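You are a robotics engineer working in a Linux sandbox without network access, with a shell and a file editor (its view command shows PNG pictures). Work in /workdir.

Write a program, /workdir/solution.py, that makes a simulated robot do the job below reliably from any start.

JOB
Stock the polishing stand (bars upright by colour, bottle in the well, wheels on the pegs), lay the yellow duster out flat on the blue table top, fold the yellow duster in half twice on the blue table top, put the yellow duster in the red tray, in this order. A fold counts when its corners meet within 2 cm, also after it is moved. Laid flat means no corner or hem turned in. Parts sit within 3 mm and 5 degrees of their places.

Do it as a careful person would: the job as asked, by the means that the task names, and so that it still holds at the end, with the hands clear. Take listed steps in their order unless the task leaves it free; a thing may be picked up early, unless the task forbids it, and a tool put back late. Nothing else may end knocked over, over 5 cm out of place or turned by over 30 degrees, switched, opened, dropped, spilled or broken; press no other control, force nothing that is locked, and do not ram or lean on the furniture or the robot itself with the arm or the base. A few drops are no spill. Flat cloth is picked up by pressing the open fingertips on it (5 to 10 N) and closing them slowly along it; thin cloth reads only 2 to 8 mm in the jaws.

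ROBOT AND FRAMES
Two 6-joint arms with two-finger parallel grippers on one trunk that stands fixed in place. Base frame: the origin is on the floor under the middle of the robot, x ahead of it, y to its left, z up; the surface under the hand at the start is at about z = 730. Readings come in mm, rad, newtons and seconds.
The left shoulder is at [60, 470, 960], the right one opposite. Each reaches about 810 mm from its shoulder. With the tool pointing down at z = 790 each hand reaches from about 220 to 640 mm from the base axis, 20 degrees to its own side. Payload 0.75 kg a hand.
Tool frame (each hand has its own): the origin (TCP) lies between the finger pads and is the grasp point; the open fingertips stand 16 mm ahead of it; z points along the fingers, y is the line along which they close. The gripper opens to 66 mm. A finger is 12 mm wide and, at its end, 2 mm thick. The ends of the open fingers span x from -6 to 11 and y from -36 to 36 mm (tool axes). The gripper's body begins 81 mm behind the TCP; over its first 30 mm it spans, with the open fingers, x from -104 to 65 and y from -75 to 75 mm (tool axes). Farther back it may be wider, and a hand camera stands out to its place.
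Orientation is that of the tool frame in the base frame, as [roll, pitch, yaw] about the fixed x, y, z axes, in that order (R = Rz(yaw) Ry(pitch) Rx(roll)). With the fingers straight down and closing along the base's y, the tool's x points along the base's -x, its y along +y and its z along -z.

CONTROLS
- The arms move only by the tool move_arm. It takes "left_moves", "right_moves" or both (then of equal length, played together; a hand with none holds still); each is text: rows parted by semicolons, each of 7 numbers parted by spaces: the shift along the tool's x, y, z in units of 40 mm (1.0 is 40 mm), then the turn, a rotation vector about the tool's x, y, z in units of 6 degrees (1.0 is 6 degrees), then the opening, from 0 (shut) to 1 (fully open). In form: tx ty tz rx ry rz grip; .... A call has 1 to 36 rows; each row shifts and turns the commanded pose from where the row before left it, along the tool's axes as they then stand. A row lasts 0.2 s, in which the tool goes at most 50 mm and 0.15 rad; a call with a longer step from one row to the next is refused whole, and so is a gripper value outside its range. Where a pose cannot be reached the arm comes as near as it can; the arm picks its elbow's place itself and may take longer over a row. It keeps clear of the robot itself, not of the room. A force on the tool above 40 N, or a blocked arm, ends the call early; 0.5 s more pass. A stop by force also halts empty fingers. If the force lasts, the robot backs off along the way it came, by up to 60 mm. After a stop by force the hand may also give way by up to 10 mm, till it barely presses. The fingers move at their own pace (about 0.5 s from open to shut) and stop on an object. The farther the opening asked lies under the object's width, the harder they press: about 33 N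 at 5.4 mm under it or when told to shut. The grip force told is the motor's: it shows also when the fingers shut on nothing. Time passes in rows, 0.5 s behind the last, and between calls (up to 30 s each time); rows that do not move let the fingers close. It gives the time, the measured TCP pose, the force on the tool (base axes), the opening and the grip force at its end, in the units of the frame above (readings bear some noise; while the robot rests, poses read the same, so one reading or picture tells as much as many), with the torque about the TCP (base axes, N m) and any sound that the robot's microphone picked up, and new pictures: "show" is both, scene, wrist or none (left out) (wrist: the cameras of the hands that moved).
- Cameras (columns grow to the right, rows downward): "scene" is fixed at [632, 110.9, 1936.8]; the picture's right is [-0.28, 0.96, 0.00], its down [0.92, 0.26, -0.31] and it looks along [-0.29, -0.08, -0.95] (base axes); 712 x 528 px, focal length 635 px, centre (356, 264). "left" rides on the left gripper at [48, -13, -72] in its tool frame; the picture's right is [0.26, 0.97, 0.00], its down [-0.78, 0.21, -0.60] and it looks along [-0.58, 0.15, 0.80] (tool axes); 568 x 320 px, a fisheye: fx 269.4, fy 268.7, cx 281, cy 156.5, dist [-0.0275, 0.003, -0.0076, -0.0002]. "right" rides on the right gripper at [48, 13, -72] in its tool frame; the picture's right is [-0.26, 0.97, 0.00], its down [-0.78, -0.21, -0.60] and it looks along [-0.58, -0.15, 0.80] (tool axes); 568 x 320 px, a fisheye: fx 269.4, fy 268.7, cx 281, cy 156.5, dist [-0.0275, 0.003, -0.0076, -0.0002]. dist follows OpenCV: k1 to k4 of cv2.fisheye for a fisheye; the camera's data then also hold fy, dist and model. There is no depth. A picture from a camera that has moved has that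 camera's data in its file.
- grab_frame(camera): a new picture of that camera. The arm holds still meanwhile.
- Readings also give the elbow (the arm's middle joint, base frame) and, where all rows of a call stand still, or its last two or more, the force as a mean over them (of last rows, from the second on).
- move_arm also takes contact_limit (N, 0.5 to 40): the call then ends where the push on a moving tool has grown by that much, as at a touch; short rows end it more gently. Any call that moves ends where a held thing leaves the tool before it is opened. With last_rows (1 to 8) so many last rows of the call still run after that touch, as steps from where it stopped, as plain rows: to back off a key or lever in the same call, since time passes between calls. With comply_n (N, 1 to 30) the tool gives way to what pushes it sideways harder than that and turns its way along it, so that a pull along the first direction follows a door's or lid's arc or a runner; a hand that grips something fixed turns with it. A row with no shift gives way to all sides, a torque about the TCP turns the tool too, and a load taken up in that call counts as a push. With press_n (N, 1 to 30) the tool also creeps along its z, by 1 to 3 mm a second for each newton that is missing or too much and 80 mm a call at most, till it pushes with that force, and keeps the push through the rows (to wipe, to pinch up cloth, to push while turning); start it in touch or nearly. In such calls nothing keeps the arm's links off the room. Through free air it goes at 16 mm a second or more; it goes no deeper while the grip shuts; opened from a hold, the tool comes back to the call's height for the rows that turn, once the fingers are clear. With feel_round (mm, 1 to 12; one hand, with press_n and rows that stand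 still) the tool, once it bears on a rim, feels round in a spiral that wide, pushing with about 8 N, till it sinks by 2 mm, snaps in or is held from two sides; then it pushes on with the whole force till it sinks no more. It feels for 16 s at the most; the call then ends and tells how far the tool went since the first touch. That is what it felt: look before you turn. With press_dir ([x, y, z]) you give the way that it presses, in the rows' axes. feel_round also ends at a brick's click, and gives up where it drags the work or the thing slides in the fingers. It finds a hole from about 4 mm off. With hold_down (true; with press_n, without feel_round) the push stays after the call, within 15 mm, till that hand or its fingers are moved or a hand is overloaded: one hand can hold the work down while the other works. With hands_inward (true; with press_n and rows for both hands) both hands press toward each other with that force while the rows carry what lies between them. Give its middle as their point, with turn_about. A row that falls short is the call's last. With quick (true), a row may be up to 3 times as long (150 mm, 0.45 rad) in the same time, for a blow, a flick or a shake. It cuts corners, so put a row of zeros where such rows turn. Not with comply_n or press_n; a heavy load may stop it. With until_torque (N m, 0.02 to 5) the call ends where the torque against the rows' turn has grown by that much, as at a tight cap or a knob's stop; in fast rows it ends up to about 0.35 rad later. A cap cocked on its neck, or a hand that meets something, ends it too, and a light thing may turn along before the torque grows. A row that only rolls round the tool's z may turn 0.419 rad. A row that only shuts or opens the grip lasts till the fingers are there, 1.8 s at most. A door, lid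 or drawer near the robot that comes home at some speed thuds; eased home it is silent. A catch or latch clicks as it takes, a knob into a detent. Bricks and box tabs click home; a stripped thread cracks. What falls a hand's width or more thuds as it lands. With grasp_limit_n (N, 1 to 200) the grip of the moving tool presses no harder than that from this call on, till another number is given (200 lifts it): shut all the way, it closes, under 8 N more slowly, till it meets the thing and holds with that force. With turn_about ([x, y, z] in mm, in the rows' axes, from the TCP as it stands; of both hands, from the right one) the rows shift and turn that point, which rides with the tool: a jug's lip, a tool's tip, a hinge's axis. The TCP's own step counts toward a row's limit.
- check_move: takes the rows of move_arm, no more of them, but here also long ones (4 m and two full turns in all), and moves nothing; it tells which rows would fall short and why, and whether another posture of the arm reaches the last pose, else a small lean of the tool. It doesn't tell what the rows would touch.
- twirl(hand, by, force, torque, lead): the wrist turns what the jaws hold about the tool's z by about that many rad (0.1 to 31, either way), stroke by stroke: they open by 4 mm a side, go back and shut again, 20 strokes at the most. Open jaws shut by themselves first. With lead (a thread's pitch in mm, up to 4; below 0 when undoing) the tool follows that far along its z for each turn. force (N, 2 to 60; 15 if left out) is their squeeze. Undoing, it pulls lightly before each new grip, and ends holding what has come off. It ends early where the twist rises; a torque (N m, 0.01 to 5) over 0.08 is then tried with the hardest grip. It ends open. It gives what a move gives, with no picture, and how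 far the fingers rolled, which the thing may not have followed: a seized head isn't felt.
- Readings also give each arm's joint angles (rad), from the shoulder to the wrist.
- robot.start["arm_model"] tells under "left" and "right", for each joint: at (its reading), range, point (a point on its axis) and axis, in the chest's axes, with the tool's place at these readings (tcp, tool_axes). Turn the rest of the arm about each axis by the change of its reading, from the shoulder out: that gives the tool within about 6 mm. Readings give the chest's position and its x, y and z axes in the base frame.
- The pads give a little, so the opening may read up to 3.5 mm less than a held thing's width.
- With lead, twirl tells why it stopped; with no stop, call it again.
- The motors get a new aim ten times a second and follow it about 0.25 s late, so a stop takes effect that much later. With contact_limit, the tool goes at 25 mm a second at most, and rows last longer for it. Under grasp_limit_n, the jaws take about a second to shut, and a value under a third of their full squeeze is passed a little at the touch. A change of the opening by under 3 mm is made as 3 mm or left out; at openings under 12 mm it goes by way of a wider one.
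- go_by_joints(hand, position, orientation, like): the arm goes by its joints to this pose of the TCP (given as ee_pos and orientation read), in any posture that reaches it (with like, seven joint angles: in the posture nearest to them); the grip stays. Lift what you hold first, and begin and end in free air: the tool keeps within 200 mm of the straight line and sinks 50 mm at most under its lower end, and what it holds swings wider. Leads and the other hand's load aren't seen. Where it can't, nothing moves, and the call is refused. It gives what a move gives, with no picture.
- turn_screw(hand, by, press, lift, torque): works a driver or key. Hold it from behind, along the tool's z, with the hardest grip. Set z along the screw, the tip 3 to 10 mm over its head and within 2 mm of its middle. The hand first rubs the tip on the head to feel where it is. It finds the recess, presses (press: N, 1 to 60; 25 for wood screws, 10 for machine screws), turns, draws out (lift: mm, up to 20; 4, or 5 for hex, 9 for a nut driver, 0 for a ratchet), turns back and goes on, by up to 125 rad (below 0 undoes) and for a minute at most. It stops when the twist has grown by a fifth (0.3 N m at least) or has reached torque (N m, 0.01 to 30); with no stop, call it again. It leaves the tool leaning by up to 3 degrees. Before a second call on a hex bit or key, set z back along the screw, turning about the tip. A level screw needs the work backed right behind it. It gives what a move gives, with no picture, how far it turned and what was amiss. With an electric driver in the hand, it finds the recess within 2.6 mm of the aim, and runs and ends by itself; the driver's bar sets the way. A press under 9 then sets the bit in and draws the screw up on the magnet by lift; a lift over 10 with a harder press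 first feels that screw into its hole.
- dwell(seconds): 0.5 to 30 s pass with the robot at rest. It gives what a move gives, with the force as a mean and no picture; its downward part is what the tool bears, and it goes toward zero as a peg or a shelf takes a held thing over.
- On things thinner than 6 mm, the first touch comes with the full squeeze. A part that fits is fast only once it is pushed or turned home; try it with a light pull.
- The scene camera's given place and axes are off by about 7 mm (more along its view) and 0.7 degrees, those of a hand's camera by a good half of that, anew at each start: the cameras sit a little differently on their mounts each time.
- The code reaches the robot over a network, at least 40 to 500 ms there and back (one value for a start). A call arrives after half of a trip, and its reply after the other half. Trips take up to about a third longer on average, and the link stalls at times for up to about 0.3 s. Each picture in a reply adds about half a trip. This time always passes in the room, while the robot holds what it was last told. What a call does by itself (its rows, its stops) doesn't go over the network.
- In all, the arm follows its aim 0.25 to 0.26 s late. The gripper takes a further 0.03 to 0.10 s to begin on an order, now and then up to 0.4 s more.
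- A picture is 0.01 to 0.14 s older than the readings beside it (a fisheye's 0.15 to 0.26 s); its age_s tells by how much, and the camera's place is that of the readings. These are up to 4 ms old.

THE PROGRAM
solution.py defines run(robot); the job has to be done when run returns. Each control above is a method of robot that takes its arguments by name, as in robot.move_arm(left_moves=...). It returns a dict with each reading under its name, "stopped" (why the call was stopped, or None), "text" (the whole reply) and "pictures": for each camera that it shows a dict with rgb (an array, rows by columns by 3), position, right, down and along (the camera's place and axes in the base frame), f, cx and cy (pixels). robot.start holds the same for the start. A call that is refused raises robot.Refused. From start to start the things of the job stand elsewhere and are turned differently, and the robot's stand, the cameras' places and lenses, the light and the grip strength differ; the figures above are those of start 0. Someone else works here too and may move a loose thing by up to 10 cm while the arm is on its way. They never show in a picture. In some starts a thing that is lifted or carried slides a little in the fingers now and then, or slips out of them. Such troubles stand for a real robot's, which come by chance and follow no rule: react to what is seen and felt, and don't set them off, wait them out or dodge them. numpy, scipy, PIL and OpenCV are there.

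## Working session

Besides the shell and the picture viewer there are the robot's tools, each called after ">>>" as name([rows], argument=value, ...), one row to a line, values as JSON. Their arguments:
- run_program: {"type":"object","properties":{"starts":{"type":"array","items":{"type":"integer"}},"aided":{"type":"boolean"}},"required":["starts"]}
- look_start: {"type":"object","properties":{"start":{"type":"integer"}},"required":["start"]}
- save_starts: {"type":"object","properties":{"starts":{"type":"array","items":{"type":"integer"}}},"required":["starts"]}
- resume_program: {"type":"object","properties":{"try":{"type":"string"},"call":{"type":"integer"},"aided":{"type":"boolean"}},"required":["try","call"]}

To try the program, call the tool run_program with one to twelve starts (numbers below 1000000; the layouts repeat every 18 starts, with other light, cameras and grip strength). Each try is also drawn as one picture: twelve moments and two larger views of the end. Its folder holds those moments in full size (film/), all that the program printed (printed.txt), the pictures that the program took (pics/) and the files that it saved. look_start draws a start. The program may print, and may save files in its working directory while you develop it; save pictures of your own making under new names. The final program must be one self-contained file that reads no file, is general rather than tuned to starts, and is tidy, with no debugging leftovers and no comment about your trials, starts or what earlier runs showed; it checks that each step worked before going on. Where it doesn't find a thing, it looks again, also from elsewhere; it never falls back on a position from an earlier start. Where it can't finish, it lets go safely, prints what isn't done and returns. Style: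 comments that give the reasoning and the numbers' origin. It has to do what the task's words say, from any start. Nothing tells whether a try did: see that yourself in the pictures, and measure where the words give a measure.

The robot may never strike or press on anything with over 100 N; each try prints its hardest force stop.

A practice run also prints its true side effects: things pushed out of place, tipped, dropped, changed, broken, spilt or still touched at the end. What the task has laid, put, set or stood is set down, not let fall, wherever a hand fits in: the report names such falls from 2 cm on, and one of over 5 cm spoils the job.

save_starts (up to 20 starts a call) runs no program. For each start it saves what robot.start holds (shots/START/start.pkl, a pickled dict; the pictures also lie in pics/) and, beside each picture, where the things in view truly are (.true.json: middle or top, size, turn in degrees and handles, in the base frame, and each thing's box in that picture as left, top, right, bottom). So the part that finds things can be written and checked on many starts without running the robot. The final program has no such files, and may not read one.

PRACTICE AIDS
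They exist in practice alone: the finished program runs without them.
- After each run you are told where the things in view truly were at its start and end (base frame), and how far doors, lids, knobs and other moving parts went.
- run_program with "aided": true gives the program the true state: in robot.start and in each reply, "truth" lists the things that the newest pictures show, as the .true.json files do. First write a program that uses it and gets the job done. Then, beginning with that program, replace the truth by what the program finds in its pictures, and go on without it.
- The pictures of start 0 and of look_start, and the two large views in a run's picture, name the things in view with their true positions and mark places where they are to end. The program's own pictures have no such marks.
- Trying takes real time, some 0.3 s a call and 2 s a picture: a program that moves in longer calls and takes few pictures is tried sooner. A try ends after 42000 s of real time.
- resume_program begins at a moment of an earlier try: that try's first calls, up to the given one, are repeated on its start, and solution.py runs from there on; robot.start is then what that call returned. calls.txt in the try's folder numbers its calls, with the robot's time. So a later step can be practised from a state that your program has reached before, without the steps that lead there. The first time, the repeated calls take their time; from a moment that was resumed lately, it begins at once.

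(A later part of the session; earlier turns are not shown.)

View /workdir/v/a.png

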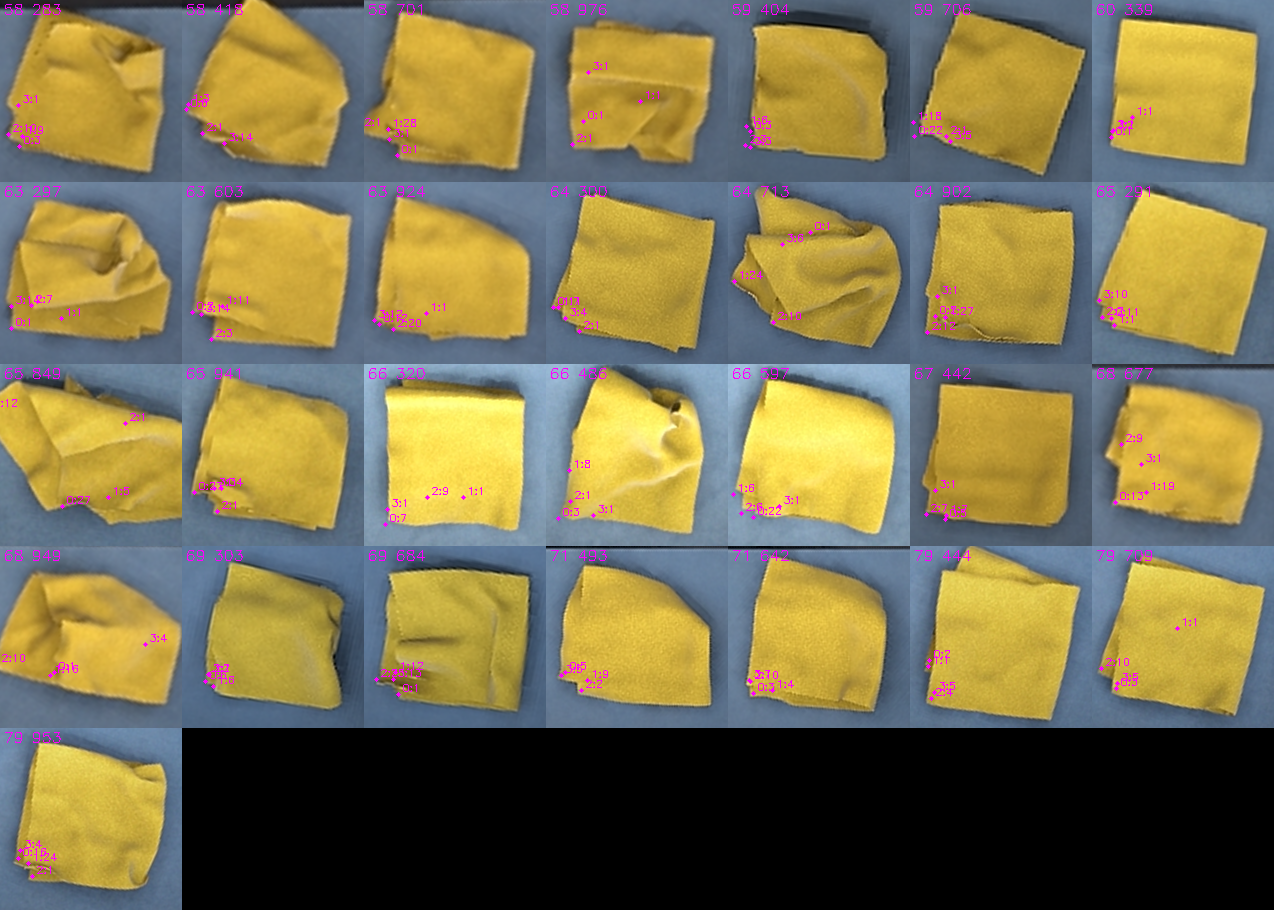

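```bash
cd /workdir/sim; cat j6.py; python3 an.py j6; python3 - <<'E'
import json
L=[json.loads(l) for l in open('j6.log')]
for l in L[-24:]: print({k:v for k,v in l.items() if k not in ('line','g3','g2','top','c','yld','mut','muc','turn')}, l.get('line','')[3:-6])
E
grep -n "def " ../dev/folds_old2.py
```

```text
def two(r,w,cloth,lift,z2,twist,tension,pitch,speed,extra,inset2,la,lb,anew):
    middle, ahead, size = cloth.frame(); along = left_of(ahead); a,b = w.left,w.right; inset=12
    centre, depth = cloth.chord(middle, ahead, 24)
    C = cloth.chord(centre - (depth / 2 - 25) * ahead, along, 12)[0] - (25 - inset) * ahead + rng.normal(0,2,2)
    h = angle_of(ahead) / DEG; deep=0.5*lift+10-z2; z1=deep+z2-20; E = C + (depth - inset-inset2) * ahead+ rng.normal(0,2,2)
    w.pinch(a, tips_at(at(C, 0), h * DEG, la*DEG), 46)
    glide(w, a, [(*C, lift, h, la+15, 0), (*C, z1, h, la+5, 0)], 12)
    w.fly(b,tips_at(at(E,90),h*DEG,-lb*DEG,twist*DEG),66); glide(w,b,[(*E,z2,h,-lb,-twist)],20,False); widths = closing(66, 7)
    if anew: w.hold_still({a: [30, 66]}, 2); C=C+8*ahead; z1=z2; glide(w,a,[(*C,z2,h,la,twist)],14,False)
    w.hold_still({x: widths for x in ([a,b] if anew else [b])}, len(widths)); w.check_hold(a,b); r.snap()
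    up=z1-z2; hang=150-deep
    def pose(P,t,z,f,lean,tw,up): p=(1-f)*tw+f*pitch; q=p*DEG*f; return tips_at(at(P+(t+up*np.sin(q))*along,z+up*np.cos(q)),h*DEG,lean*DEG,-p*DEG)
    def move(st): rows=paced(st,speed)[1:]; w.bear({a:[pose(C,*x,la+5*(1-x[2])*(1-anew),twist*anew,up) for x in rows],b:[pose(E+x[2]*tension*ahead,*x,-lb,-twist,0) for x in rows]}); r.snap()
    move([(0,z2,0),(-10,hang+20,1)]); top=hang+20; hang=hung(r,b)
    lay = [(hang + extra, hang + 20), (hang, .84 * hang), (0.72 * hang, 0.7 * hang), (0.45 * hang, 0.54 * hang), (0.2 * hang, 0.3 * hang), (5, 22), (0, 10)]
    move([(-10,top,1)]+[(150-s,z,1) for s,z in lay]); slip_off(w,[a,b],along,deep+5)
def job(r,w,c,P):
    a=dict(lift=pick(45,55,70),z2=pick(8,14),twist=pick(0,0,25),tension=pick(0,3,6),pitch=pick(0,20,38),speed=pick(14,25),extra=pick(50,90),inset2=pick(12,22,35),la=pick(0,30),lb=pick(0,25),anew=pick(0,1)); P.update(a)
    two(r,w,c,**a)
58 median 37.9 ok 0.38 lost 6
c       14..15: 38 42% | 15..16: 44 40% | 16..18: 22 43% | 18..20: 36 25%
yld     43..44: 52 36% | 44..47: 47 33% | 47..53: 44 29% | 53..55: 22 43%
mut     0.58..0.64: 47 25% | 0.64..0.73: 26 37% | 0.73..0.815: 22 47% | 0.815..0.88: 20 53%
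muc     0.58..0.64: 47 25% | 0.64..0.73: 26 37% | 0.73..0.815: 22 47% | 0.815..0.88: 20 53%
turn    0: 61 22% | 1: 15 55%
lift    45: 57 23% | 55: 44 41% | 70: 23 45%
z2      8: 45 32% | 14: 30 42%
twist   0: 25 43% | 25: 52 26%
tension 0: 16 52% | 3: 22 47% | 6: 51 11%
pitch   0: 31 22% | 20: 20 52% | 38: 49 35%
speed   14: 52 38% | 25: 30 37%
extra   50: 44 33% | 90: 31 41%
inset2  12: 40 32% | 22: 30 47% | 35: 44 36%
la      0: 28 36% | 30: 44 40%
lb      0: 16 56% | 25: 79 17%
anew    0: 22 48% | 1: 53 30%
{'b': 0.2, 'k': 1, 'lift': 70, 'z2': 14, 'twist': 0, 'tension': 0, 'pitch': 0, 'speed': 25, 'extra': 50, 'inset2': 12, 'la': 0, 'lb': 0, 'anew': 0} [[75, -70, 6], [66, -61, 1], [61, -72, 2], [74, -74, 3]] top 27 GAP [16 15] [150. 146.]
{'b': 0.2, 'k': 9, 'lift': 45, 'z2': 14, 'twist': 0, 'tension': 3, 'pitch': 0, 'speed': 14, 'extra': 90, 'inset2': 22, 'la': 0, 'lb': 25, 'anew': 0} [[73, -71, 6], [72, -59, 1], [67, -71, 2], [74, -73, 4]] top 25 GAP [15 14] [147. 145.]
{'b': 0.2, 'k': 1, 'lift': 55, 'z2': 14, 'twist': 0, 'tension': 6, 'pitch': 20, 'speed': 14, 'extra': 90, 'inset2': 12, 'la': 0, 'lb': 0, 'anew': 1} [[74, -70, 7], [72, -63, 1], [63, -74, 2], [73, -75, 4]] top 23 GAP [14 14] [147. 148.]
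{'b': 0.2, 'k': 8, 'lift': 70, 'z2': 8, 'twist': 0, 'tension': 0, 'pitch': 20, 'speed': 25, 'extra': 50, 'inset2': 35, 'la': 30, 'lb': 0, 'anew': 1} [[71, -75, 4], [72, -71, 7], [75, -60, 1], [70, -72, 2]] top 23 GAP [15 15] [147. 147.]
{'b': 0.2, 'k': 8, 'lift': 45, 'z2': 8, 'twist': 0, 'tension': 6, 'pitch': 0, 'speed': 14, 'extra': 50, 'inset2': 35, 'la': 0, 'lb': 0, 'anew': 1} [[71, -73, 3], [72, -71, 6], [75, -52, 1], [63, -71, 1]] top 26 GAP [22 22] [147. 145.]
{'b': 0.2, 'k': 2, 'lift': 55, 'z2': 14, 'twist': 25, 'tension': 3, 'pitch': 20, 'speed': 14, 'extra': 90, 'inset2': 22, 'la': 30, 'lb': 0, 'anew': 0} [[72, -74, 4], [74, -69, 7], [75, -59, 1], [68, -72, 2]] top 30 GAP [16 15] [147. 145.]
{'b': 0.2, 'k': 1, 'lift': 70, 'z2': 8, 'twist': 0, 'tension': 0, 'pitch': 20, 'speed': 25, 'extra': 90, 'inset2': 35, 'la': 30, 'lb': 0, 'anew': 1} [[74, -69, 8], [74, -69, 1], [72, -76, 3], [72, -75, 5]] top 16 GAP [9 8] [147. 149.]
{'b': 0.2, 'k': 4, 'lift': 55, 'z2': 14, 'twist': 0, 'tension': 3, 'pitch': 20, 'speed': 25, 'extra': 90, 'inset2': 35, 'la': 30, 'lb': 0, 'anew': 1} [[69, -75, 4], [72, -71, 6], [77, -57, 1], [68, -74, 1]] top 28 GAP [20 20] [147. 147.]
{'b': 0.2, 'k': 11, 'lift': 55, 'z2': 14, 'twist': 0, 'tension': 3, 'pitch': 20, 'speed': 14, 'extra': 90, 'inset2': 12, 'la': 30, 'lb': 25, 'anew': 1} [[75, -65, 3], [71, -63, 1], [29, -92, 1], [35, -93, 4]] top 48 GAP [53 53] [149. 159.]
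{'b': 0.2, 'k': 2, 'lift': 70, 'z2': 14, 'twist': 0, 'tension': 6, 'pitch': 0, 'speed': 25, 'extra': 90, 'inset2': 22, 'la': 0, 'lb': 0, 'anew': 0} [[73, -71, 4], [78, -61, 8], [73, -53, 1], [57, -79, 1]] top 41 GAP [30 30] [148. 144.]
{'b': 0.2, 'k': 2, 'lift': 70, 'z2': 14, 'twist': 25, 'tension': 3, 'pitch': 38, 'speed': 25, 'extra': 90, 'inset2': 22, 'la': 0, 'lb': 0, 'anew': 0} [[75, -72, 6], [87, -28, 7], [72, -63, 1], [70, -73, 3]] top 36 GAP [49 48] [149. 146.]
{'b': 0.2, 'k': 1, 'lift': 70, 'z2': 8, 'twist': 25, 'tension': 3, 'pitch': 38, 'speed': 25, 'extra': 50, 'inset2': 12, 'la': 0, 'lb': 0, 'anew': 0} [[79, -66, 7], [64, -70, 1], [61, -78, 3], [72, -76, 4]] top 29 GAP [22 21] [153. 150.]
{'b': 0.2, 'k': 6, 'lift': 45, 'z2': 8, 'twist': 0, 'tension': 3, 'pitch': 0, 'speed': 14, 'extra': 90, 'inset2': 22, 'la': 30, 'lb': 25, 'anew': 1} 
{'b': 0.2, 'k': 0, 'lift': 45, 'z2': 14, 'twist': 25, 'tension': 0, 'pitch': 0, 'speed': 14, 'extra': 50, 'inset2': 22, 'la': 30, 'lb': 0, 'anew': 1} [[73, -84, 1], [73, -83, 4], [45, -9, 1], [6, -42, 1]] top 45 GAP [80 80] [146. 168.]
{'b': 0.2, 'k': 11, 'lift': 45, 'z2': 14, 'twist': 0, 'tension': 6, 'pitch': 0, 'speed': 14, 'extra': 90, 'inset2': 35, 'la': 30, 'lb': 25, 'anew': 1} 
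{'b': 0.2, 'k': 11, 'lift': 45, 'z2': 8, 'twist': 0, 'tension': 0, 'pitch': 0, 'speed': 25, 'extra': 90, 'inset2': 12, 'la': 0, 'lb': 25, 'anew': 1} [[79, -69, 4], [61, -54, 1], [51, -72, 1], [77, -73, 1]] top 39 GAP [28 28] [156. 145.]
{'b': 0.2, 'k': 5, 'lift': 70, 'z2': 8, 'twist': 25, 'tension': 3, 'pitch': 38, 'speed': 14, 'extra': 90, 'inset2': 22, 'la': 0, 'lb': 25, 'anew': 1} [[88, -33, 6], [46, -64, 1], [49, -69, 3], [87, -36, 1]] top 53 GAP [53 53] [149. 126.]
{'b': 0.2, 'k': 8, 'lift': 70, 'z2': 8, 'twist': 25, 'tension': 3, 'pitch': 0, 'speed': 14, 'extra': 90, 'inset2': 12, 'la': 0, 'lb': 25, 'anew': 1} [[93, -46, 1], [99, -33, 3], [37, -66, 1], [35, -73, 3]] top 57 GAP [75 75] [178. 132.]
{'b': 0.2, 'k': 1, 'lift': 70, 'z2': 8, 'twist': 0, 'tension': 3, 'pitch': 20, 'speed': 25, 'extra': 90, 'inset2': 12, 'la': 0, 'lb': 0, 'anew': 0} [[75, -70, 7], [70, -65, 1], [68, -73, 3], [74, -74, 5]] top 21 GAP [10 10] [148. 148.]
{'b': 0.2, 'k': 2, 'lift': 55, 'z2': 8, 'twist': 25, 'tension': 0, 'pitch': 0, 'speed': 14, 'extra': 90, 'inset2': 22, 'la': 0, 'lb': 25, 'anew': 1} [[95, -7, 1], [95, -5, 4], [61, -58, 1], [45, -72, 1]] top 42 GAP [84 84] [171. 129.]
{'b': 0.2, 'k': 0, 'lift': 70, 'z2': 14, 'twist': 0, 'tension': 3, 'pitch': 20, 'speed': 25, 'extra': 50, 'inset2': 12, 'la': 30, 'lb': 25, 'anew': 0} [[61, -74, 3], [100, -24, 1], [46, -70, 6], [-2, -50, 1]] top 48 GAP [106 106] [171. 150.]
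{'b': 0.2, 'k': 2, 'lift': 45, 'z2': 14, 'twist': 0, 'tension': 6, 'pitch': 0, 'speed': 25, 'extra': 50, 'inset2': 35, 'la': 30, 'lb': 0, 'anew': 1} [[59, -73, 3], [61, -69, 6], [91, -22, 1], [59, -68, 1]] top 46 GAP [61 61] [158. 138.]
{'b': 0.2, 'k': 3, 'lift': 55, 'z2': 8, 'twist': 25, 'tension': 6, 'pitch': 20, 'speed': 25, 'extra': 90, 'inset2': 12, 'la': 30, 'lb': 25, 'anew': 0} [[99, -33, 4], [71, -65, 1], [66, -75, 3], [99, -29, 1]] top 36 GAP [56 56] [149. 144.]
{'b': 0.2, 'k': 8, 'lift': 45, 'z2': 8, 'twist': 0, 'tension': 3, 'pitch': 20, 'speed': 25, 'extra': 50, 'inset2': 12, 'la': 0, 'lb': 25, 'anew': 0} 
1:def rel(w, tag):
3:def G(**k): globals().update(k)
4:def side_look(w, cloth, arm=None, sx=1, sy=1):
16:def f1b(w, cloth, gap=30., sweep=60., yaw=-8*DEG):
33:def pitched(w, arm, stations, heading, lean, way, speed=13, opening=None):
42:def f2p(w, cloth, span=60., aside=5., tab=50., top=60., land=35., low=18., spy=True, rel_mode='comb', tag='f2p'):
66:def t5(w, cloth, mode, span=52., thick=4., aside=0., spy=False, rim=False):
92:def peek(w, tag):
96:def lay_points(end, way, hang, low=9):
99:def f2c(w, cloth, h=45, part=0.5, z=7, lean1=35, pitch=0, span=46, side=1, look=True):
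120:def f2d(w, cloth, inset=20, lean0=20, span=46, lays=({},), off=0.):
127:    def move(stations, speed):
131:    def lay(tip=45, side=1, pitch=0, sweep=60, low=10, first=False, back=0, speed=14, hung=True):
140:def f1c(w, cloth, pitch=0, speed=14, sweep=60, drop=0.86, x=330, quick=False, pre=0, high=25, low=9):
147:    def hands(rows): return {arm: [tips_at(at((r[0], y + side * apart / 2), r[1]), -side * np.pi / 2, 10 * DEG, side * r[2] * DEG) for r in rows] for arm, side in zip(w.arms, (1, -1))}
153:def glide(w, arm, stations, speed=14, hold=True):
161:def f2e(w, cloth, inset=22, lean0=20, lean=-8, span=46, off=0., pitch=38, sweep=70, low=10, speed=18, yaw=15, last=None):
175:def unhand(w, a, way):
179:def t6(w, cloth, inset=22, deep=22, pitch=38, lean=-8, high=70, z=4.5, turn=0):
191:def f2r(w, cloth, inset=22, lean0=0, back=15, lift=55, z1=25, z2=22, span=46, off=0., pitch=38, sweep=70, low=10, speed=18, yaw=0, part=0.5, last=None, hang=118, look=False):
203:def lay2(w, a, h, hang, pitch=38, sweep=70, low=10, speed=18, yaw=0, last=None, lean=-3):
211:def scoop(w, cloth, inset=73, deep=22, pitch=38, lean=-8, z=4.5, gape=40):
220:def relay(w, cloth, hang=135, **k):
222:def survey(w, cloth, tag=''):
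229:def dabs(w, cloth, spots=((-36, -55), (12, -55)), span=24, force=4):
236:def f2s(w, cloth, inset=12, back=15, lift=85, pull=0, z1=35, z2=11, again=0, part=0.5, hang=124, pitch=38, sweep=70, speed=18, **k):
249:def lay2(w, a, h, hang, pitch=38, sweep=130, low=10, speed=18, yaw=0, last=None, lean=-3):
257:def t7(w, cloth, less=4, gape=40, high=70, deep=35):
267:def f2t(w, cloth, inset=12, back=15, lift=78, pull=8, z1=32, z2=9, part=0.47, gape=44, hang=106, p0=20, p1=45, sweep=125, speed=18, drop=.85, comb=True, lean2=0, mid=True):
282:def survey(w, cloth, tag='', high=110):
289:def pat(w, cloth, xs=(-32, 32), inside=20, span=50, z=12, floor=0):
```

```bash
cd /workdir; cat >> dev/folds.py <<'E'
def tc(w): return np.array(true(w, 'yellow duster')[0]['own_corners']) - (0, 0, 730)
def pk(w, tag, org, ahead):
    w.look(); c = tc(w); D = c[:, None] - c
    note(tag, np.c_[(c[:, :2] - org) @ np.c_[ahead, left_of(ahead)], c[:, 2]].round().astype(int).tolist(), 'top', round(true(w, 'yellow duster')[0]['top_z'] - 730), 'GAP', round(norm(D).max()), round(norm(D[..., :2]).max()))
def set_on(w, spot, along, span, force, thick=7, high=45):
    arm = w.left; pose = w.pinch_pose(arm, spot, along, span=max(span, 8))
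    w.fly(arm, pose.raised(high), opening=span) if tips(arm)[2] > TABLE_Z + 80 else w.go(arm, pose.raised(high), opening=span)
    w.go(arm, pose.raised(thick + 7), speed=12); w.press(arm, force, 8 + thick)
    return tips(arm)[2] - TABLE_Z
def shear(w, spot, vec, span=0, force=4, along=None, speed=4):
    arm = w.left; z = set_on(w, spot, left_of(unit(vec)) if along is None else along, span, force); p0 = tips(arm)
    if norm(vec) > 1:
        path = line(arm.pose, arm.pose.moved(np.r_[vec, 0]), speed); w.stroke(arm, path, span, force)
    note('z', z, 'moved', tips(arm) - p0, 'off', p0[:2] - spot, arm.force)
    w.go(arm, arm.pose.raised(45), speed=15)
def exp1(w, c):
    m, ahead, size = c.frame(); left = left_of(ahead); K = m + size[0] / 2 * ahead - size[1] / 2 * left; pk(w, 'before', K, ahead)
    for i in range(2):
        C = tc(w); top = C[np.argmax(C[:, 2])]; bot = C[np.argmin(C[:, 2])]; v = (bot - top)[:2]; note('v', v @ np.c_[ahead, left])
        shear(w, top[:2] - 28 * ahead + 28 * left, v); pk(w, 'sheared', K, ahead)
    C = tc(w).mean(0)[:2]
    for d in (-15, 0, 8, 16, 24, 50):
        note('probe', d); shear(w, C - d * ahead + d * left, np.zeros(2), along=unit(ahead - left))
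    pk(w, 'probed', K, ahead)
E
echo "f2n(w,c,over=4); c=rel(w,'f2n'); exp1(w,c); c=rel(w,'end'); G(PEEK=True); report(w,'s',c,True)" > dev/queue.txt; ./b.sh main_k5
```

```text
(no output)
```

>>> resume_program(try="129_start64", call=272, aided=true)

```text
start 64: the program ran to its end; ended at 711 s after 25 calls; force stops 0; side effects: none; picture: runs/134_start64/film.png
truly, at the start (base frame, mm): compound bar middle [349.0, -170.0, 766.0], turned 67.0 degrees; compound bar middle [390.0, -274.0, 766.0], turned -53.0 degrees; compound bar middle [391.0, -39.0, 766.0], turned -106.0 degrees; felt wheel middle [259.0, -108.0, 739.0], turned 2.0 degrees; felt wheel middle [256.0, -188.0, 739.0], turned 94.0 degrees; felt wheel middle [317.0, -275.0, 739.0], turned 72.0 degrees; polish bottle middle [299.0, -360.0, 770.0], turned -42.0 degrees; yellow duster middle [465.0, 96.0, 748.0], its own corners [[476.0, 79.0, 731.0], [472.0, -24.0, 731.0], [410.0, 76.0, 790.0], [486.0, 240.0, 731.0]], 27% lying open; blue table top top [442.0, 80.0, 730.0], turned 90.0 degrees; red tray top [400.0, 375.0, 734.0], turned 90.0 degrees
truly, at the end (base frame, mm): compound bar middle [512.0, -142.0, 774.0], turned 90.0 degrees; compound bar middle [512.0, -202.0, 774.0], turned 90.0 degrees; compound bar middle [512.0, -263.0, 774.0], turned -90.0 degrees; felt wheel middle [450.0, -314.0, 747.0], turned 150.0 degrees; felt wheel middle [450.0, -230.0, 747.0], turned 105.0 degrees; felt wheel middle [450.0, -146.0, 747.0], turned 43.0 degrees; polish bottle middle [511.0, -329.0, 778.0], turned -23.0 degrees; yellow duster middle [373.0, -29.0, 735.0], its own corners [[418.0, -96.0, 731.0], [421.0, -92.0, 761.0], [404.0, -117.0, 756.0], [411.0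, -108.0, 737.0]], 26% lying open; blue table top top [442.0, 80.0, 730.0], turned 90.0 degrees; red tray top [400.0, 375.0, 734.0], turned 90.0 degrees; brown spares box left lid wing middle [282.0, -685.0, 731.0], turned to 0.0 degrees (shut 90.0, open 0.0); brown spares box lid flap middle [378.0, -587.0, 731.0], turned to 0.0 degrees (shut 90.0, open 0.0); brown spares box lid middle [378.0, -688.0, 731.0], turned to 0.0 degrees (shut 90.0, open 0.0); brown spares box left back ear middle [272.0, -795.0, 731.0], turned to 0.0 degrees (shut 90.0, open 0.0); brown spares box back wall middle [378.0, -795.0, 731.0], turned to -0.0 degrees (shut 90.0, open 0.0); brown spares box right lid wing middle [474.0, -685.0, 731.0], turned to 0.0 degrees (shut 90.0, open 0.0)
truly, parts that move: brown spares box left lid wing turns from 90 (shut) to 0 (open) degrees: 0 at the start, 0 to 0 on the way, 0 at the end; brown spares box lid flap turns from 90 (shut) to 0 (open) degrees: 0 at the start, 0 to 0 on the way, 0 at the end; brown spares box lid turns from 90 (shut) to 0 (open) degrees: 0 at the start, 0 to 0 on the way, 0 at the end; brown spares box left back ear turns from 90 (shut) to 0 (open) degrees: 0 at the start, 0 to 0 on the way, 0 at the end; brown spares box back wall turns from 90 (shut) to 0 (open) degrees: -0 at the start, -0 to -0 on the way, -0 at the end; brown spares box right lid wing turns from 90 (shut) to 0 (open) degrees: 0 at the start, 0 to 0 on the way, 0 at the end
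```

```bash
cd /workdir; dev/o.sh 1
```

```text
04:16
runs/134_start64
[272 JOB f2n(w,c,over=4); c=rel(w,'f2n'); exp1(w,c); c=rel(w,'end'); G(PEEK=True); report(w,'s',c,True)
[278 pinched left [ 0.4 -0.3  3.3] [ 0.1 -2.2  8.7] 4.80
[284 = f2n [[72,-70,1],[74,-46,20],[65,-73,12],[72,-67,2]] top 25 GAP [31 29] [148. 149.] short 7 fill 1.000 -7 None
[285 before [[-3,4,1],[0,29,20],[-9,1,12],[-2,7,2]] top 25 GAP 31 29
[285 v [ -2.9 -24.6]
[289 z 5.50 moved [ -0.4 -19.8   0. ] off [ 2.9 -3. ] [-6.1 14.3  5.5]
[291 sheared [[-3,-19,1],[3,4,20],[-10,-23,11],[-1,-17,2]] top 25 GAP 31 30
[291 v [ -5.1 -22.8]
[295 z 5.82 moved [ -1.2 -17.5  -0.1] off [0.4 0.8] [-6.8 13.8  6.9]
[297 sheared [[-8,-16,1],[-5,-12,31],[-19,-39,26],[-13,-29,7]] top 31 GAP 36 30
[297 probe -15
[297 Traceback (most recent call last):
  File "solution.py",line 2799,in run
    exec(job,globals(),dict(w=w,c=cloth))
    ~~~~^^^^^^^^^^^^^^^^^^^^^^^^^^^^^^^^^^^^
  File "<string>",line 1,in <module>
  File "solution.py",line 2793,in exp1
    note('probe',d); shear(w,C - d * ahead + d * left,np.zeros(2),along=unit(ahead - left))
                      ~~~~~^^^^^^^^^^^^^^^^^^^^^^^^^^^^^^^^^^^^^^^^^^^^^^^^^^^^^^^^^^^^^^^^^^^^
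  File "solution.py",line 2781,in shear
    arm = w.left; z = set_on(w,spot,left_of(unit(vec)) if along is None else along,span,force); p0 = tips(arm)
                      ~~~~~~^^^^^^^^^^^^^^^^^^^^^^^^^^^^^^^^^^^^^^^^^^^^^^^^^^^^^^^^^^^^^^^^^^^^^^
  File "solution.py",line 2777,in set_on
    w.fly(arm,pose.raised(high),opening=span) if tips(arm)[2] > TABLE_Z + 80 else w.go(arm,pose.raised(high),opening=span)
                                                                                              ^^^^^^^^^^^
AttributeError: 'NoneType' object has no attribute 'raised'
```

```bash
cd /workdir
cat src/00_head.py | sed -n 20,103p; cat src/45_room.py; cat dev/dry.py; cd dev; python3 - <<'E'
from dry import *
print(tips_at(at((400,0),0),0,20*DEG).R[:,2])
for hr,hl in ((0,0),(180,0),(0,180)):
  for sp in (80,100,115):
    row=[]
    for tw in (0,20,40):
      for s in range(0,90,2):
        R=tips_at(at((330,60),10),hr*DEG,(s/2 if hr==0 else -s/2)*DEG,(tw/2 if hr==0 else -tw/2)*DEG); L=tips_at(at((330+sp,60),10),hl*DEG,(-s/2 if hl==0 else s/2)*DEG,(-tw/2 if hl==0 else tw/2)*DEG)
        if hands_gaps([L],[R]).min()>8: break
      row.append(s)
    print(hr,hl,sp,row)
E
```

```text
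DOWN = np.diag([-1.0, 1.0, -1.0])       # fingers down, closing along y, hand camera on the robot's side
DEG = np.pi / 180


class Failed(Exception):
    """A step could not be done."""


def rot_z(angle):
    c, s = np.cos(angle), np.sin(angle)
    return np.array([[c, -s, 0.0], [s, c, 0.0], [0.0, 0.0, 1.0]])


def rot_y(angle):
    c, s = np.cos(angle), np.sin(angle)
    return np.array([[c, 0.0, s], [0.0, 1.0, 0.0], [-s, 0.0, c]])


def rot(vector):
    return cv2.Rodrigues(np.asarray(vector, float))[0]


def rotvec(matrix):
    return Rotation.from_matrix(matrix).as_rotvec()


def wrap(angle, period=2 * np.pi):
    return (angle + period / 2) % period - period / 2


def unit(vector):
    return vector / (np.linalg.norm(vector, axis=-1, keepdims=True) + 1e-12)


def norm(vector):
    return np.linalg.norm(vector, axis=-1)


def at(xy, height):
    """The point that lies `height` over the table at xy."""
    return np.array([xy[0], xy[1], TABLE_Z + height])


def hand_turn(yaw, lean=0.0):
    """Tool axes with the jaws level: `lean` swings the fingers from straight down toward heading `yaw`."""
    return rot_z(yaw) @ rot_y(-lean) @ DOWN


class Pose:
    """A rigid placement; `a * b` chains two, `a(points)` carries points into the outer frame."""

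    def __init__(self, p=(0.0, 0.0, 0.0), R=np.eye(3)):
        self.p, self.R = np.array(p, float), np.array(R, float)

    def __mul__(self, other):
        return Pose(self(other.p), self.R @ other.R)

    def __call__(self, points):
        return np.asarray(points, float) @ self.R.T + self.p

    def inv(self):
        return Pose(-self.R.T @ self.p, self.R.T)

    def moved(self, shift, turn=(0.0, 0.0, 0.0)):
        """Shifted, and turned about its own origin, along the outer axes."""
        return Pose(self.p + shift, rot(turn) @ self.R)

    def raised(self, height):
        return Pose(self.p + height * UP, self.R)

    def backed(self, distance):
        """Drawn back along its own z."""
        return Pose(self.p - distance * self.R[:, 2], self.R)

    def toward(self, other, part):
        return self.moved(part * (other.p - self.p), part * rotvec(other.R @ self.R.T))

    @property
    def yaw(self):
        return np.arctan2(self.R[1, 0], self.R[0, 0])


def on_table(x, y, yaw=0.0):
    return Pose((x, y, TABLE_Z), rot_z(yaw))
# ---------------------------------------------------------------- keeping the hand clear

TIP_X = 3.4                             # the middle of the fingertips along the tool's x
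FLIGHT = 105.0                          # over the table; the tallest thing, the bottle in its well, is 86


def spaced(*ranges):
    return np.array(list(itertools.product(*(np.linspace(a, b, int((b - a) / 14) + 2) if b > a else [a]
                                             for a, b in ranges))))


# The gripper's body as described, and a box round the camera.
HAND_BODY = np.vstack([spaced((-104, 65), (-75, 75), (-81, -81)), spaced((30, 72), (-34, 34), (-61, -61)),
                       spaced((72, 72), (-34, 34), (-110, -75)), spaced((65, 65), (-75, 75), (-125, -95)),
                       spaced((-104, -104), (-40, 40), (-125, -95)), spaced((45, 45), (-40, 40), (-200, -140))])


def hand_points(width):
    """Points on the hand in the tool frame. The fingers widen and thicken from their tips on."""
    fingers = [(x, side * (width / 2 + out), TIP - up) for up in range(0, 76, 6) for side in (-1, 1)
               for x in (-1.4 - 0.19 * up, 8.2 + 0.15 * up) for out in (0.0, 2 + 0.6 * up)]
    return np.vstack([fingers, HAND_BODY])


class Columns:
    """Obstacles as upright columns: (pose, half sizes, rounding, top over the table) each."""

    def __init__(self, columns):
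        self.middles = np.array([pose.p[:2] for pose, *_ in columns])
        self.turns = np.exp(-1j * np.array([pose.yaw for pose, *_ in columns]))
        self.halves, self.radii, self.tops = (np.array([column[k] for column in columns], float) for k in (1, 2, 3))

    def clearance(self, points):
        local = ((points[:, None, :2] - self.middles) @ (1, 1j)) * self.turns
        dx, dy = np.abs(local.real) - self.halves[:, 0], np.abs(local.imag) - self.halves[:, 1]
        aside = np.hypot(dx.clip(0), dy.clip(0)) + np.maximum(dx, dy).clip(None, 0) - self.radii
        over = points[:, 2:] - TABLE_Z - self.tops
        return (np.hypot(aside.clip(0), over.clip(0)) + np.maximum(aside, over).clip(None, 0)).min()


class Pilot(Finder):
    """Moves the hands between the things."""

    def obstacles(self, but=None):
        stand = self.stand
        columns = [(on_table(PLATFORM_X - 500, 0), (500, 590), 0, PLATFORM_Z - TABLE_Z),
                   (self.table * Pose((TABLE_HALF[0] + 470, 0, 0)), (500, 2000), 0, 2000),    # the wall's rails
                   (stand * Pose((np.mean(RACK[:2]), np.mean(RACK[2:]), 0)),
                    (np.ptp(RACK[:2]) / 2, np.ptp(RACK[2:]) / 2), 0, RACK_TOP),
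                   (stand * Pose((*WELL, 0)), (0, 0), WELL_RADIUS, RACK_TOP)]
        columns += [(stand * Pose((*peg, 0)), (0, 0), 5, PEG_TOP) for peg in PEGS]
        columns += [(self.tray * Pose(R=rot_z(k * np.pi / 2)) * Pose((TRAY_HALF - 3, 0, 0)), (3, TRAY_HALF), 0, TRAY_RIM)
                    for k in range(4)]
        for part in self.loose + self.seated:
            if part is but:
                continue
            top = part.points[:, 2].max() - TABLE_Z
            if part.upright and part.kind != "bar":
                columns.append((part.pose, (0, 0), SHAPES[part.kind][:, 0].max(), top))
            else:
                (x, y), size, angle = cv2.minAreaRect(part.points[:, :2].astype(np.float32))
                columns.append((on_table(x, y, angle * DEG), np.divide(size, 2), 0, top))
        return Columns(columns)

    def fly(self, arm, goal, load=np.zeros((0, 3)), opening=None, but=None):
        """Swing to a goal, by the lowest arc that keeps the hand and its load (tool frame) clear."""
        columns, here = self.obstacles(but), arm.pose
        points = np.vstack([hand_points(max(arm.width, opening or 0)), load])
        enough = min(15.0, columns.clearance(here(points)) - 3, columns.clearance(goal(points)) - 3)
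        ways = []
        for height in (0, FLIGHT + 10, FLIGHT + 50, FLIGHT + 100):
            a, b = (pose.raised(max(0.0, TABLE_Z + height - pose(points)[:, 2].min())) for pose in (here, goal))
            path = (line(here, a) if a.p[2] > here.p[2] else []) + arm.swing(b, a)
            path += line(b, goal) if b.p[2] > goal.p[2] else []
            ways.append((min(columns.clearance(pose(points)) for pose in path), path))
            if ways[-1][0] > enough:
                break
        return self.play({arm: max(ways, key=lambda way: way[0])[1]}, None if opening is None else {arm: opening})
"""dry run helpers: restore a checkpoint with a fake robot that follows paths exactly"""
from off import *
import types
def restore(path):
    w=Folder.__new__(Folder); w.left=Arm.__new__(Arm); w.right=Arm.__new__(Arm); w.arms=(w.left,w.right); w.sightings=[]
    class U(pickle.Unpickler):
        def persistent_load(s,i): return Pose(i[1],i[2]) if i[0]=='Pose' else getattr(w,i[1]) if i[0]=='Arm' else Part(i[1],Pose(i[2],i[3])) if i[0]=='Part' else None
    d=U(open(path,'rb')).load(); w.__dict__.update(d['w'])
    for k,v in d['arms'].items(): getattr(w,k).__dict__.update(v)
    w.truth=d['truth']; w.log=[]
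    def play(paths,openings=None,pressing=False,**o):
        for arm,path in paths.items():
            qs=np.array([arm.q]+[arm.solve(p) for p in path]); jump=np.abs(np.diff(qs,axis=0)).max()
            if jump>0.5: print('   JUMP',arm.name,jump.round(2))
            arm.read_q=arm.solve(path[-1])-arm.offset
            if openings and arm in openings: arm.width=arm.opening=max(2.5,np.atleast_1d(openings[arm])[-1])
        w.log.append(paths)
    def still(openings,rows=1,**o):
        for arm,v in openings.items(): arm.width=arm.opening=max(2.5,np.atleast_1d(v)[-1])
    w.play=play; w.hold_still=still; w.press=lambda arm,f,way: play({arm:[arm.pose.raised(-9)]})
    return w
def note(*a):
    if a[0] not in ('pressed','pinched') or (a[0]=='pressed' and VERB): print('  ',*[('%.2f'%x if isinstance(x,float) else x) for x in a])
VERB=False
lib.note=note
import traceback; lib.traceback=traceback
[ 0.3  0.  -0.9]
0 0 80 [54, 56, 54]
0 0 100 [44, 46, 42]
0 0 115 [36, 38, 36]
180 0 80 [44, 44, 44]
180 0 100 [32, 32, 32]
180 0 115 [22, 22, 22]
0 180 80 [68, 68, 64]
0 180 100 [60, 60, 56]
0 180 115 [54, 54, 50]
```

```bash
cd /workdir; cat >> dev/folds.py <<'E'
H2 = dict(inset=12, lift1=55, lean1=0, pull=8, z1=25, part=0.55, lift2=45, z2=12, zo=12, insetO=14, insetF=20, la=15, lb=10, gape=44, gapeO=50, tension=0, p0=0, p1=25, extra=60, speed=18, high=20, drop=.85, low=10)
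def ruck2(w, cloth, P):
    arm, (middle, ahead, _) = w.left, cloth.frame(); centre, depth = cloth.chord(middle, ahead, 24)
    edge, h = cloth.chord(centre - (depth / 2 - 25) * ahead, left_of(ahead))[0] - 25 * ahead + P.get('err', 0), angle_of(ahead) / DEG
    def path(*st): return gliding(arm, [(at(edge + s * ahead, z), h, l, 0) for s, z, l in st], 12)
    w.pinch(arm, tips_at(at(edge + P['inset'] * ahead, 0), h * DEG), SPINE_SPAN)
    w.bear({arm: path((P['inset'] + P['pull'], P['lift1'], P['lean1']), (P['inset'] + P['pull'] / 2, P['z1'], P['lean1'] / 3))})
    w.hold_still({arm: [24, P['gape']]}, 2); m = depth * P['part']
    w.play({arm: path((m, P['z1'], 0), (m, 9, 0))}); widths = closing(P['gape'], 7)
    w.hold_still({arm: widths}, len(widths), grasp_limit_n=200); note('held', arm.width); w.check_hold(arm)
    if P.get('spy'): peek(w, 'centre')
    w.bear({arm: path((m, 9 + P['lift2'], 0), (m, P['z1'], 0))})
    if P.get('spy'): peek(w, 'lifted')
    w.hold_still({arm: [24, P['gape']]}, 2); f = depth - P['insetF']
    w.play({arm: path((f, P['z1'], -P['lb']), (f, P['z2'], -P['lb']))})
    return edge, ahead, depth
def h2(w, cloth, **k):
    P = {**H2, **k}; edge, ahead, depth = ruck2(w, cloth, P); a, b = w.right, w.left; h = angle_of(ahead); left = left_of(ahead)
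    def right(p, pitch=0): return tips_at(p, h + np.pi, -P['la'] * DEG, pitch * DEG) if P.get('rev', 1) else tips_at(p, h, P['la'] * DEG, -pitch * DEG)
    O, F = edge + P['insetO'] * ahead, edge + (depth - P['insetF']) * ahead
    w.fly(a, right(at(O, 90)), opening=P['gapeO']); w.go(a, right(at(O, P['zo'])), speed=12)
    if P.get('spy'): peek(w, 'astride')
    n = 7; w.hold_still({a: np.r_[np.linspace(P['gapeO'], 13, n - 1)[1:], 0, 0], b: np.r_[np.linspace(P['gape'], 13, n - 1)[1:], 0, 0]}, n, grasp_limit_n=200); note('held', a.width, b.width); w.check_hold(a, b)
    def move(*st):
        rows = paced(st, P['speed'])[1:]; up = P['zo'] - P['z2']
        paths = {a: [right(at(O + (t + up * np.sin(p * DEG)) * left, z + up * np.cos(p * DEG)), p) for t, z, p, f in rows], b: [tips_at(at(F + t * left + f * P['tension'] * ahead, z), h, -P['lb'] * DEG, -p * DEG) for t, z, p, f in rows]}
        if not hasattr(w, 'rig'): note('room', [min(x.room(p) for p in paths[x]) for x in (a, b)])
        w.bear(paths)
    hang = P.get('hang', 118); t0 = P.get('t0', -70)
    move((0, P['z2'], 0, 0), (0, hang + P['high'], P['p0'] / 2, 1), (t0, hang + P['high'], P['p0'], 1))
    if P.get('spy'): peek(w, 'hung')
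    if hasattr(w, 'rig'): note('hang', tips(b)[2] - 730 - w.rig.s.X()[:, 2].min())
    e = t0 + hang + P['extra']; p0, p1 = P['p0'], P['p1']
    lay = [(hang + P['extra'], hang + P['high'], p0), (hang, P['drop'] * hang, p0), (0.72 * hang, 0.72 * hang, (p0 + p1) / 2), (0.45 * hang, 0.55 * hang, p1), (0.2 * hang, 0.32 * hang, p1), (5, 22, p1), (0, P['low'], p1)]
    st = [(e - s, z, p, 1) for s, z, p in lay]
    if P.get('spy'): move(*st[:3]); peek(w, 'touch'); st = st[2:]
    move(*st)
    if P.get('spy'): peek(w, 'down')
    if hasattr(w, 'rig') and not P.get('real'): return slip_off(w, [a, b], left, 30)
    widths = np.array([13., 24.]); up = {x: x.pose.R[:, 1] * np.sign(x.pose.R[:2, 1] @ left) for x in (a, b)}
    w.play({x: [x.pose.moved(up[x] * k / 2) for k in widths] for x in (a, b)}, {x: widths for x in (a, b)})
    w.play({x: through([x.pose, x.pose.moved(np.r_[P.get('comb', 20) * left, 6]), x.pose.moved(np.r_[(P.get('comb', 20) + 5) * left, 60])], 12) for x in (a, b)})
E
cd sim; cat > j12.py <<'E'
def strip(k):
    g=np.random.default_rng(k+100); mu=round(g.uniform(.55,.9),2); P=dict(c=[13,14,15,16,17,19][k//2],yld=round(g.uniform(40,55)),mut=mu,muc=mu,b=.2); r=Rig('124_start64/ck255.pkl',**P); w=r.w; w.settle=lambda *a:0; f='/workdir/sim/st/b%d.pkl'%k; r.park()
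    if not os.path.exists(f):
        r.flat(noise=4,turn=k%2,seed=k); w.let_go=lambda *a: slip_off(w,0,0,0); w.fold_across(w.duster()); r.report(); pickle.dump(r.s.save(),open(f,'wb')); del w.let_go
    r.s.load(pickle.load(open(f,'rb'))); return r,{**P,'turn':k%2,'k':k}
B=dict(lift1=(58,10),lean1=(0,10),pull=(6,5),z1=(25,5),part=(.55,.07),lift2=(48,10),z2=(13,3),zo=(20,8),insetO=(15,4),insetF=(20,5),gape=(44,6),gapeO=(52,7),tension=(0,2),p0=(5,10),p1=(25,10),extra=(65,18),speed=(20,5),high=(20,8),drop=(.85,.06),hang=(115,7))
def fit(n=300,part=0.3):
    L=[json.loads(l) for l in open(name+'.log')][-n:] if os.path.exists(name+'.log') else []
    m,sd=np.array(list(B.values()),float).T
    if len(L)<100: return m,sd
    g=np.array([l['g3'] for l in L]); k=np.array([l['k'] for l in L]); rank=np.array([np.mean(g[k==k[i]]<g[i])+0.5/np.sum(k==k[i]) for i in range(len(L))])
    A=np.array([[l[x] for x in B] for l in L])[rank<part]; return A.mean(0),np.maximum(A.std(0),0.55*sd)
def job(r,w,c,P):
    m,sd=fit(); a=dict(zip(B,(m+sd*rng.normal(0,1,len(m)).clip(-1.8,1.8)).round(2).tolist())); P.update(a); h2(w,c,err=rng.normal(0,2,2),**a)
E
(python3 e4.py j12 "[2,3]" "r.view=dict(az=35,el=22,scale=1.4); h2(w,c,spy=True)" a 4 > /tmp/a.txt 2>&1 & python3 e4.py j12 "[6,7]" "r.view=dict(az=145,el=22,scale=1.4); h2(w,c,spy=True)" b 4 > /tmp/b.txt 2>&1; wait); cat /tmp/a.txt /tmp/b.txt | grep -E "=|hang|held|\{|lost|Err|line"
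```

```text
=  [[68, -144, 1], [72, -147, 4], [71, 145, 4], [64, 148, 1]] top 22 GAP [(5, 4), (7, 7)] [143. 294.] t 7
{'c': 14, 'yld': 49, 'mut': 0.61, 'muc': 0.61, 'b': 0.2, 'turn': 0, 'k': 2}
   held 6.20
   held 0 6.20
lost
=  [[71, -146, 4], [68, 144, 1], [72, 142, 6], [64, -149, 1]] top 22 GAP [(7, 4), (8, 8)] [144. 294.] t 19
{'c': 14, 'yld': 43, 'mut': 0.66, 'muc': 0.66, 'b': 0.2, 'turn': 1, 'k': 3}
   held 6.20
   held 0 2.30
lost
=  [[68, -144, 1], [72, -147, 4], [71, 145, 4], [65, 148, 1]] top 21 GAP [(5, 5), (7, 7)] [143. 294.] t 6
{'c': 16, 'yld': 41, 'mut': 0.89, 'muc': 0.89, 'b': 0.2, 'turn': 0, 'k': 6}
   held 6.20
   held 0 6.20
lost
=  [[71, -145, 4], [72, 147, 4], [68, 144, 1], [65, -148, 1]] top 21 GAP [(5, 5), (7, 7)] [143. 294.] t 18
{'c': 16, 'yld': 47, 'mut': 0.78, 'muc': 0.78, 'b': 0.2, 'turn': 1, 'k': 7}
   held 6.20
   held 6.20 6.20
   hang 105.61
= end [[72, -71, 7], [74, -63, 1], [71, -72, 3], [73, -74, 5]] top 21 GAP [11 10] [147. 147.] t 28
```

View /workdir/v/a.png

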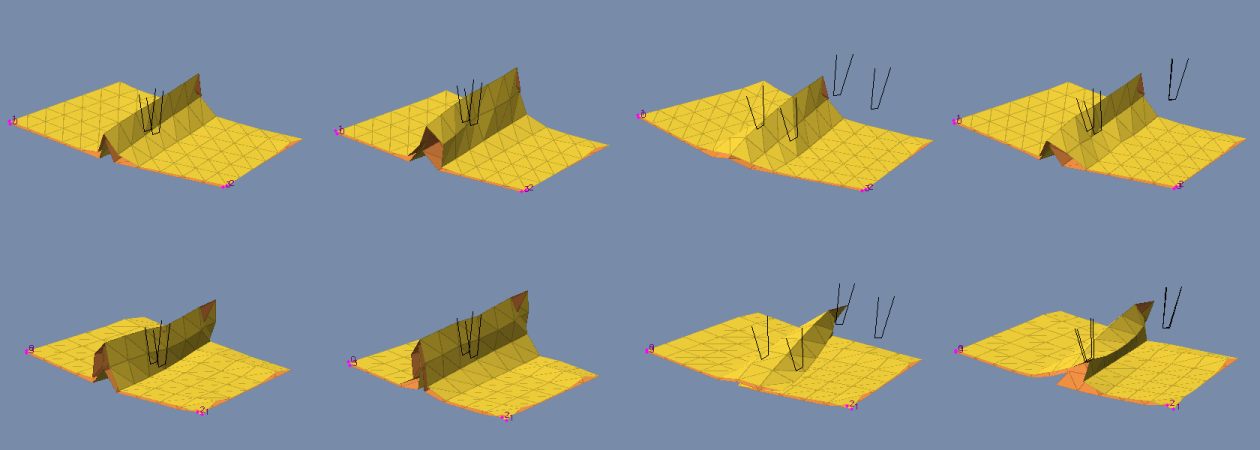

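```bash
cd /workdir; cat >> dev/folds.py <<'E'
WIDE = dict(inset=12, lean0=10, lift1=70, lean1=10, pull=5, z1=35, gape=50, zs=22, part=0.68, z2=9, lean2=45, lean3=48, lean4=45, hang=118, p0=0, p1=0, extra=80, speed=18, high=25, drop=.85, low=11, yaw=0, comb=25, t0=-80)
def wide(w, cloth, **k):
    P = {**WIDE, **k}; spy = lambda tag: P.get('spy') and peek(w, tag)
    arm, (middle, ahead, _) = w.left, cloth.frame(); centre, depth = cloth.chord(middle, ahead, 24); left = left_of(ahead)
    edge, h = cloth.chord(centre - (depth / 2 - 25) * ahead, left)[0] - 25 * ahead + P.get('err', 0), angle_of(ahead) / DEG
    def check(path):
        if not hasattr(w, 'rig'): cols = w.obstacles(); note('room', min(arm.room(p) for p in path), min(cols.clearance(p(HAND_BODY)) for p in path), min(p(HAND_BODY)[:, 2].min() for p in path) - TABLE_Z)
        return path
    def path(*st): return check(gliding(arm, [(at(edge + s * ahead, z), h, l, 0) for s, z, l in st], 12))
    w.pinch(arm, tips_at(at(edge + P['inset'] * ahead, 0), h * DEG, P['lean0'] * DEG), SPINE_SPAN)
    w.bear({arm: path((P['inset'] + P['pull'], P['lift1'], P['lean1']), (P['inset'] + P['pull'] / 2, P['z1'], (P['lean0'] + P['lean1']) / 2))}); spy('O')
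    w.hold_still({arm: [24, P['gape']]}, 2); m = depth * P['part']
    w.play({arm: path((m - 15, P['zs'], P['lean2']), (m, P['z2'], P['lean2']))}); widths = closing(P['gape'], 7); spy('astride')
    w.hold_still({arm: widths}, len(widths), grasp_limit_n=200); note('held', arm.width); w.check_hold(arm)
    hang, t0, p0, p1, l3, l4 = (P[x] for x in 'hang t0 p0 p1 lean3 lean4'.split()); G = edge + m * ahead
    def move(*st): w.bear({arm: check(gliding(arm, [(at(G + t * left, z), h + y, l, p) for t, z, y, l, p in st], P['speed']))})
    move((0, hang + P['high'], 0, l3, p0 / 2), (t0, hang + P['high'], P['yaw'], l3, p0)); spy('hung')
    if hasattr(w, 'rig'): note('hang', tips(arm)[2] - 730 - w.rig.s.X()[:, 2].min())
    e = t0 + hang + P['extra']
    lay = [(hang, P['drop'] * hang, l3, p0), (0.72 * hang, 0.72 * hang, l3, (p0 + p1) / 2), (0.45 * hang, 0.55 * hang, l3, p1), (0.2 * hang, 0.32 * hang, (l3 + l4) / 2, p1), (5, 22, l4, p1), (0, P['low'], l4, p1)]
    st = [(e - s, z, P['yaw'], l, p) for s, z, l, p in lay]
    if P.get('spy'): move(*st[:2]); spy('touch'); st = st[2:]
    move(*st); spy('down')
    if hasattr(w, 'rig') and not P.get('real'): return slip_off(w, [arm], left, 30)
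    widths = np.array([13., 30., 50., 66.]); up = arm.pose.R[:, 1] * np.sign(arm.pose.R[:2, 1] @ left); here = arm.pose
    w.play({arm: [here.moved(up * k / 2) for k in widths]}, {arm: widths}); here = arm.pose
    w.go(arm, here.moved(np.r_[P['comb'] * left, 18]), here.moved(np.r_[(P['comb'] + 15) * left, 60]), speed=12)
    w.go(arm, hovering(arm.pose, FLIGHT), speed=20)
E
cd sim; python3 - <<'E'
s=open('cl.py').read()
s=s.replace("for x,z in ((-1.4,14),(8.2,14),(3.4,6),(3.4,-2)):","for x,z in ((-1.4,14),(8.2,14),(3.4,6),(3.4,-2),(11,-12)):")
s=s.replace("for up in (0,60) for x","for up in (0,75) for x")
open('cl.py','w').write(s)
s=open('j12.py').read()
s=s[:s.index('B=dict')]+"B=dict(lean0=(10,10),lift1=(68,10),lean1=(10,14),pull=(5,7),z1=(35,7),gape=(52,7),zs=(22,5),part=(.68,.08),z2=(10,2),lean2=(42,4),lean3=(50,8),hang=(118,8),p0=(0,12),p1=(0,12),extra=(80,25),speed=(20,5),high=(28,8),drop=(.85,.06),yaw=(0,12))\n"+s[s.index('def fit'):].replace('h2(','wide(')
open('j13.py','w').write(s)
E
(python3 e4.py j13 "[2,3,8]" "r.view=dict(az=55,el=22,scale=1.4); wide(w,c,spy=True)" a 6 > /tmp/a.txt 2>&1 & python3 e4.py j13 "[6,7,9]" "r.view=dict(az=145,el=22,scale=1.4); wide(w,c,spy=True)" b 6 > /tmp/b.txt 2>&1; wait); cat /tmp/a.txt /tmp/b.txt | grep -E "= end|hang|held|lost|Err|line"
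```

```text
   held 6.20
   hang 112.09
= end [[69, -77, 5], [72, -69, 8], [74, -69, 1], [67, -78, 3]] top 28 GAP [12 12] [146. 150.] t 9
   held 3.60
   hang 132.80
= end [[69, -69, 5], [83, -49, 4], [85, -44, 1], [72, -63, 3]] top 38 GAP [30 29] [150. 136.] t 17
   held 6.20
   hang 112.09
= end [[72, -75, 4], [75, -69, 7], [72, -65, 1], [65, -75, 2]] top 30 GAP [12 12] [148. 148.] t 30
   held 6.20
   hang 112.64
= end [[70, -74, 2], [72, -72, 5], [70, -14, 1], [61, -72, 1]] top 32 GAP [60 60] [145. 145.] t 10
   held 6.20
   hang 112.90
= end [[76, -70, 7], [66, -65, 1], [62, -73, 3], [74, -74, 4]] top 26 GAP [14 13] [150. 147.] t 20
   held 6.20
   hang 112.88
= end [[75, -69, 8], [72, -68, 1], [69, -76, 3], [74, -75, 5]] top 17 GAP [10  9] [147. 150.] t 35
```

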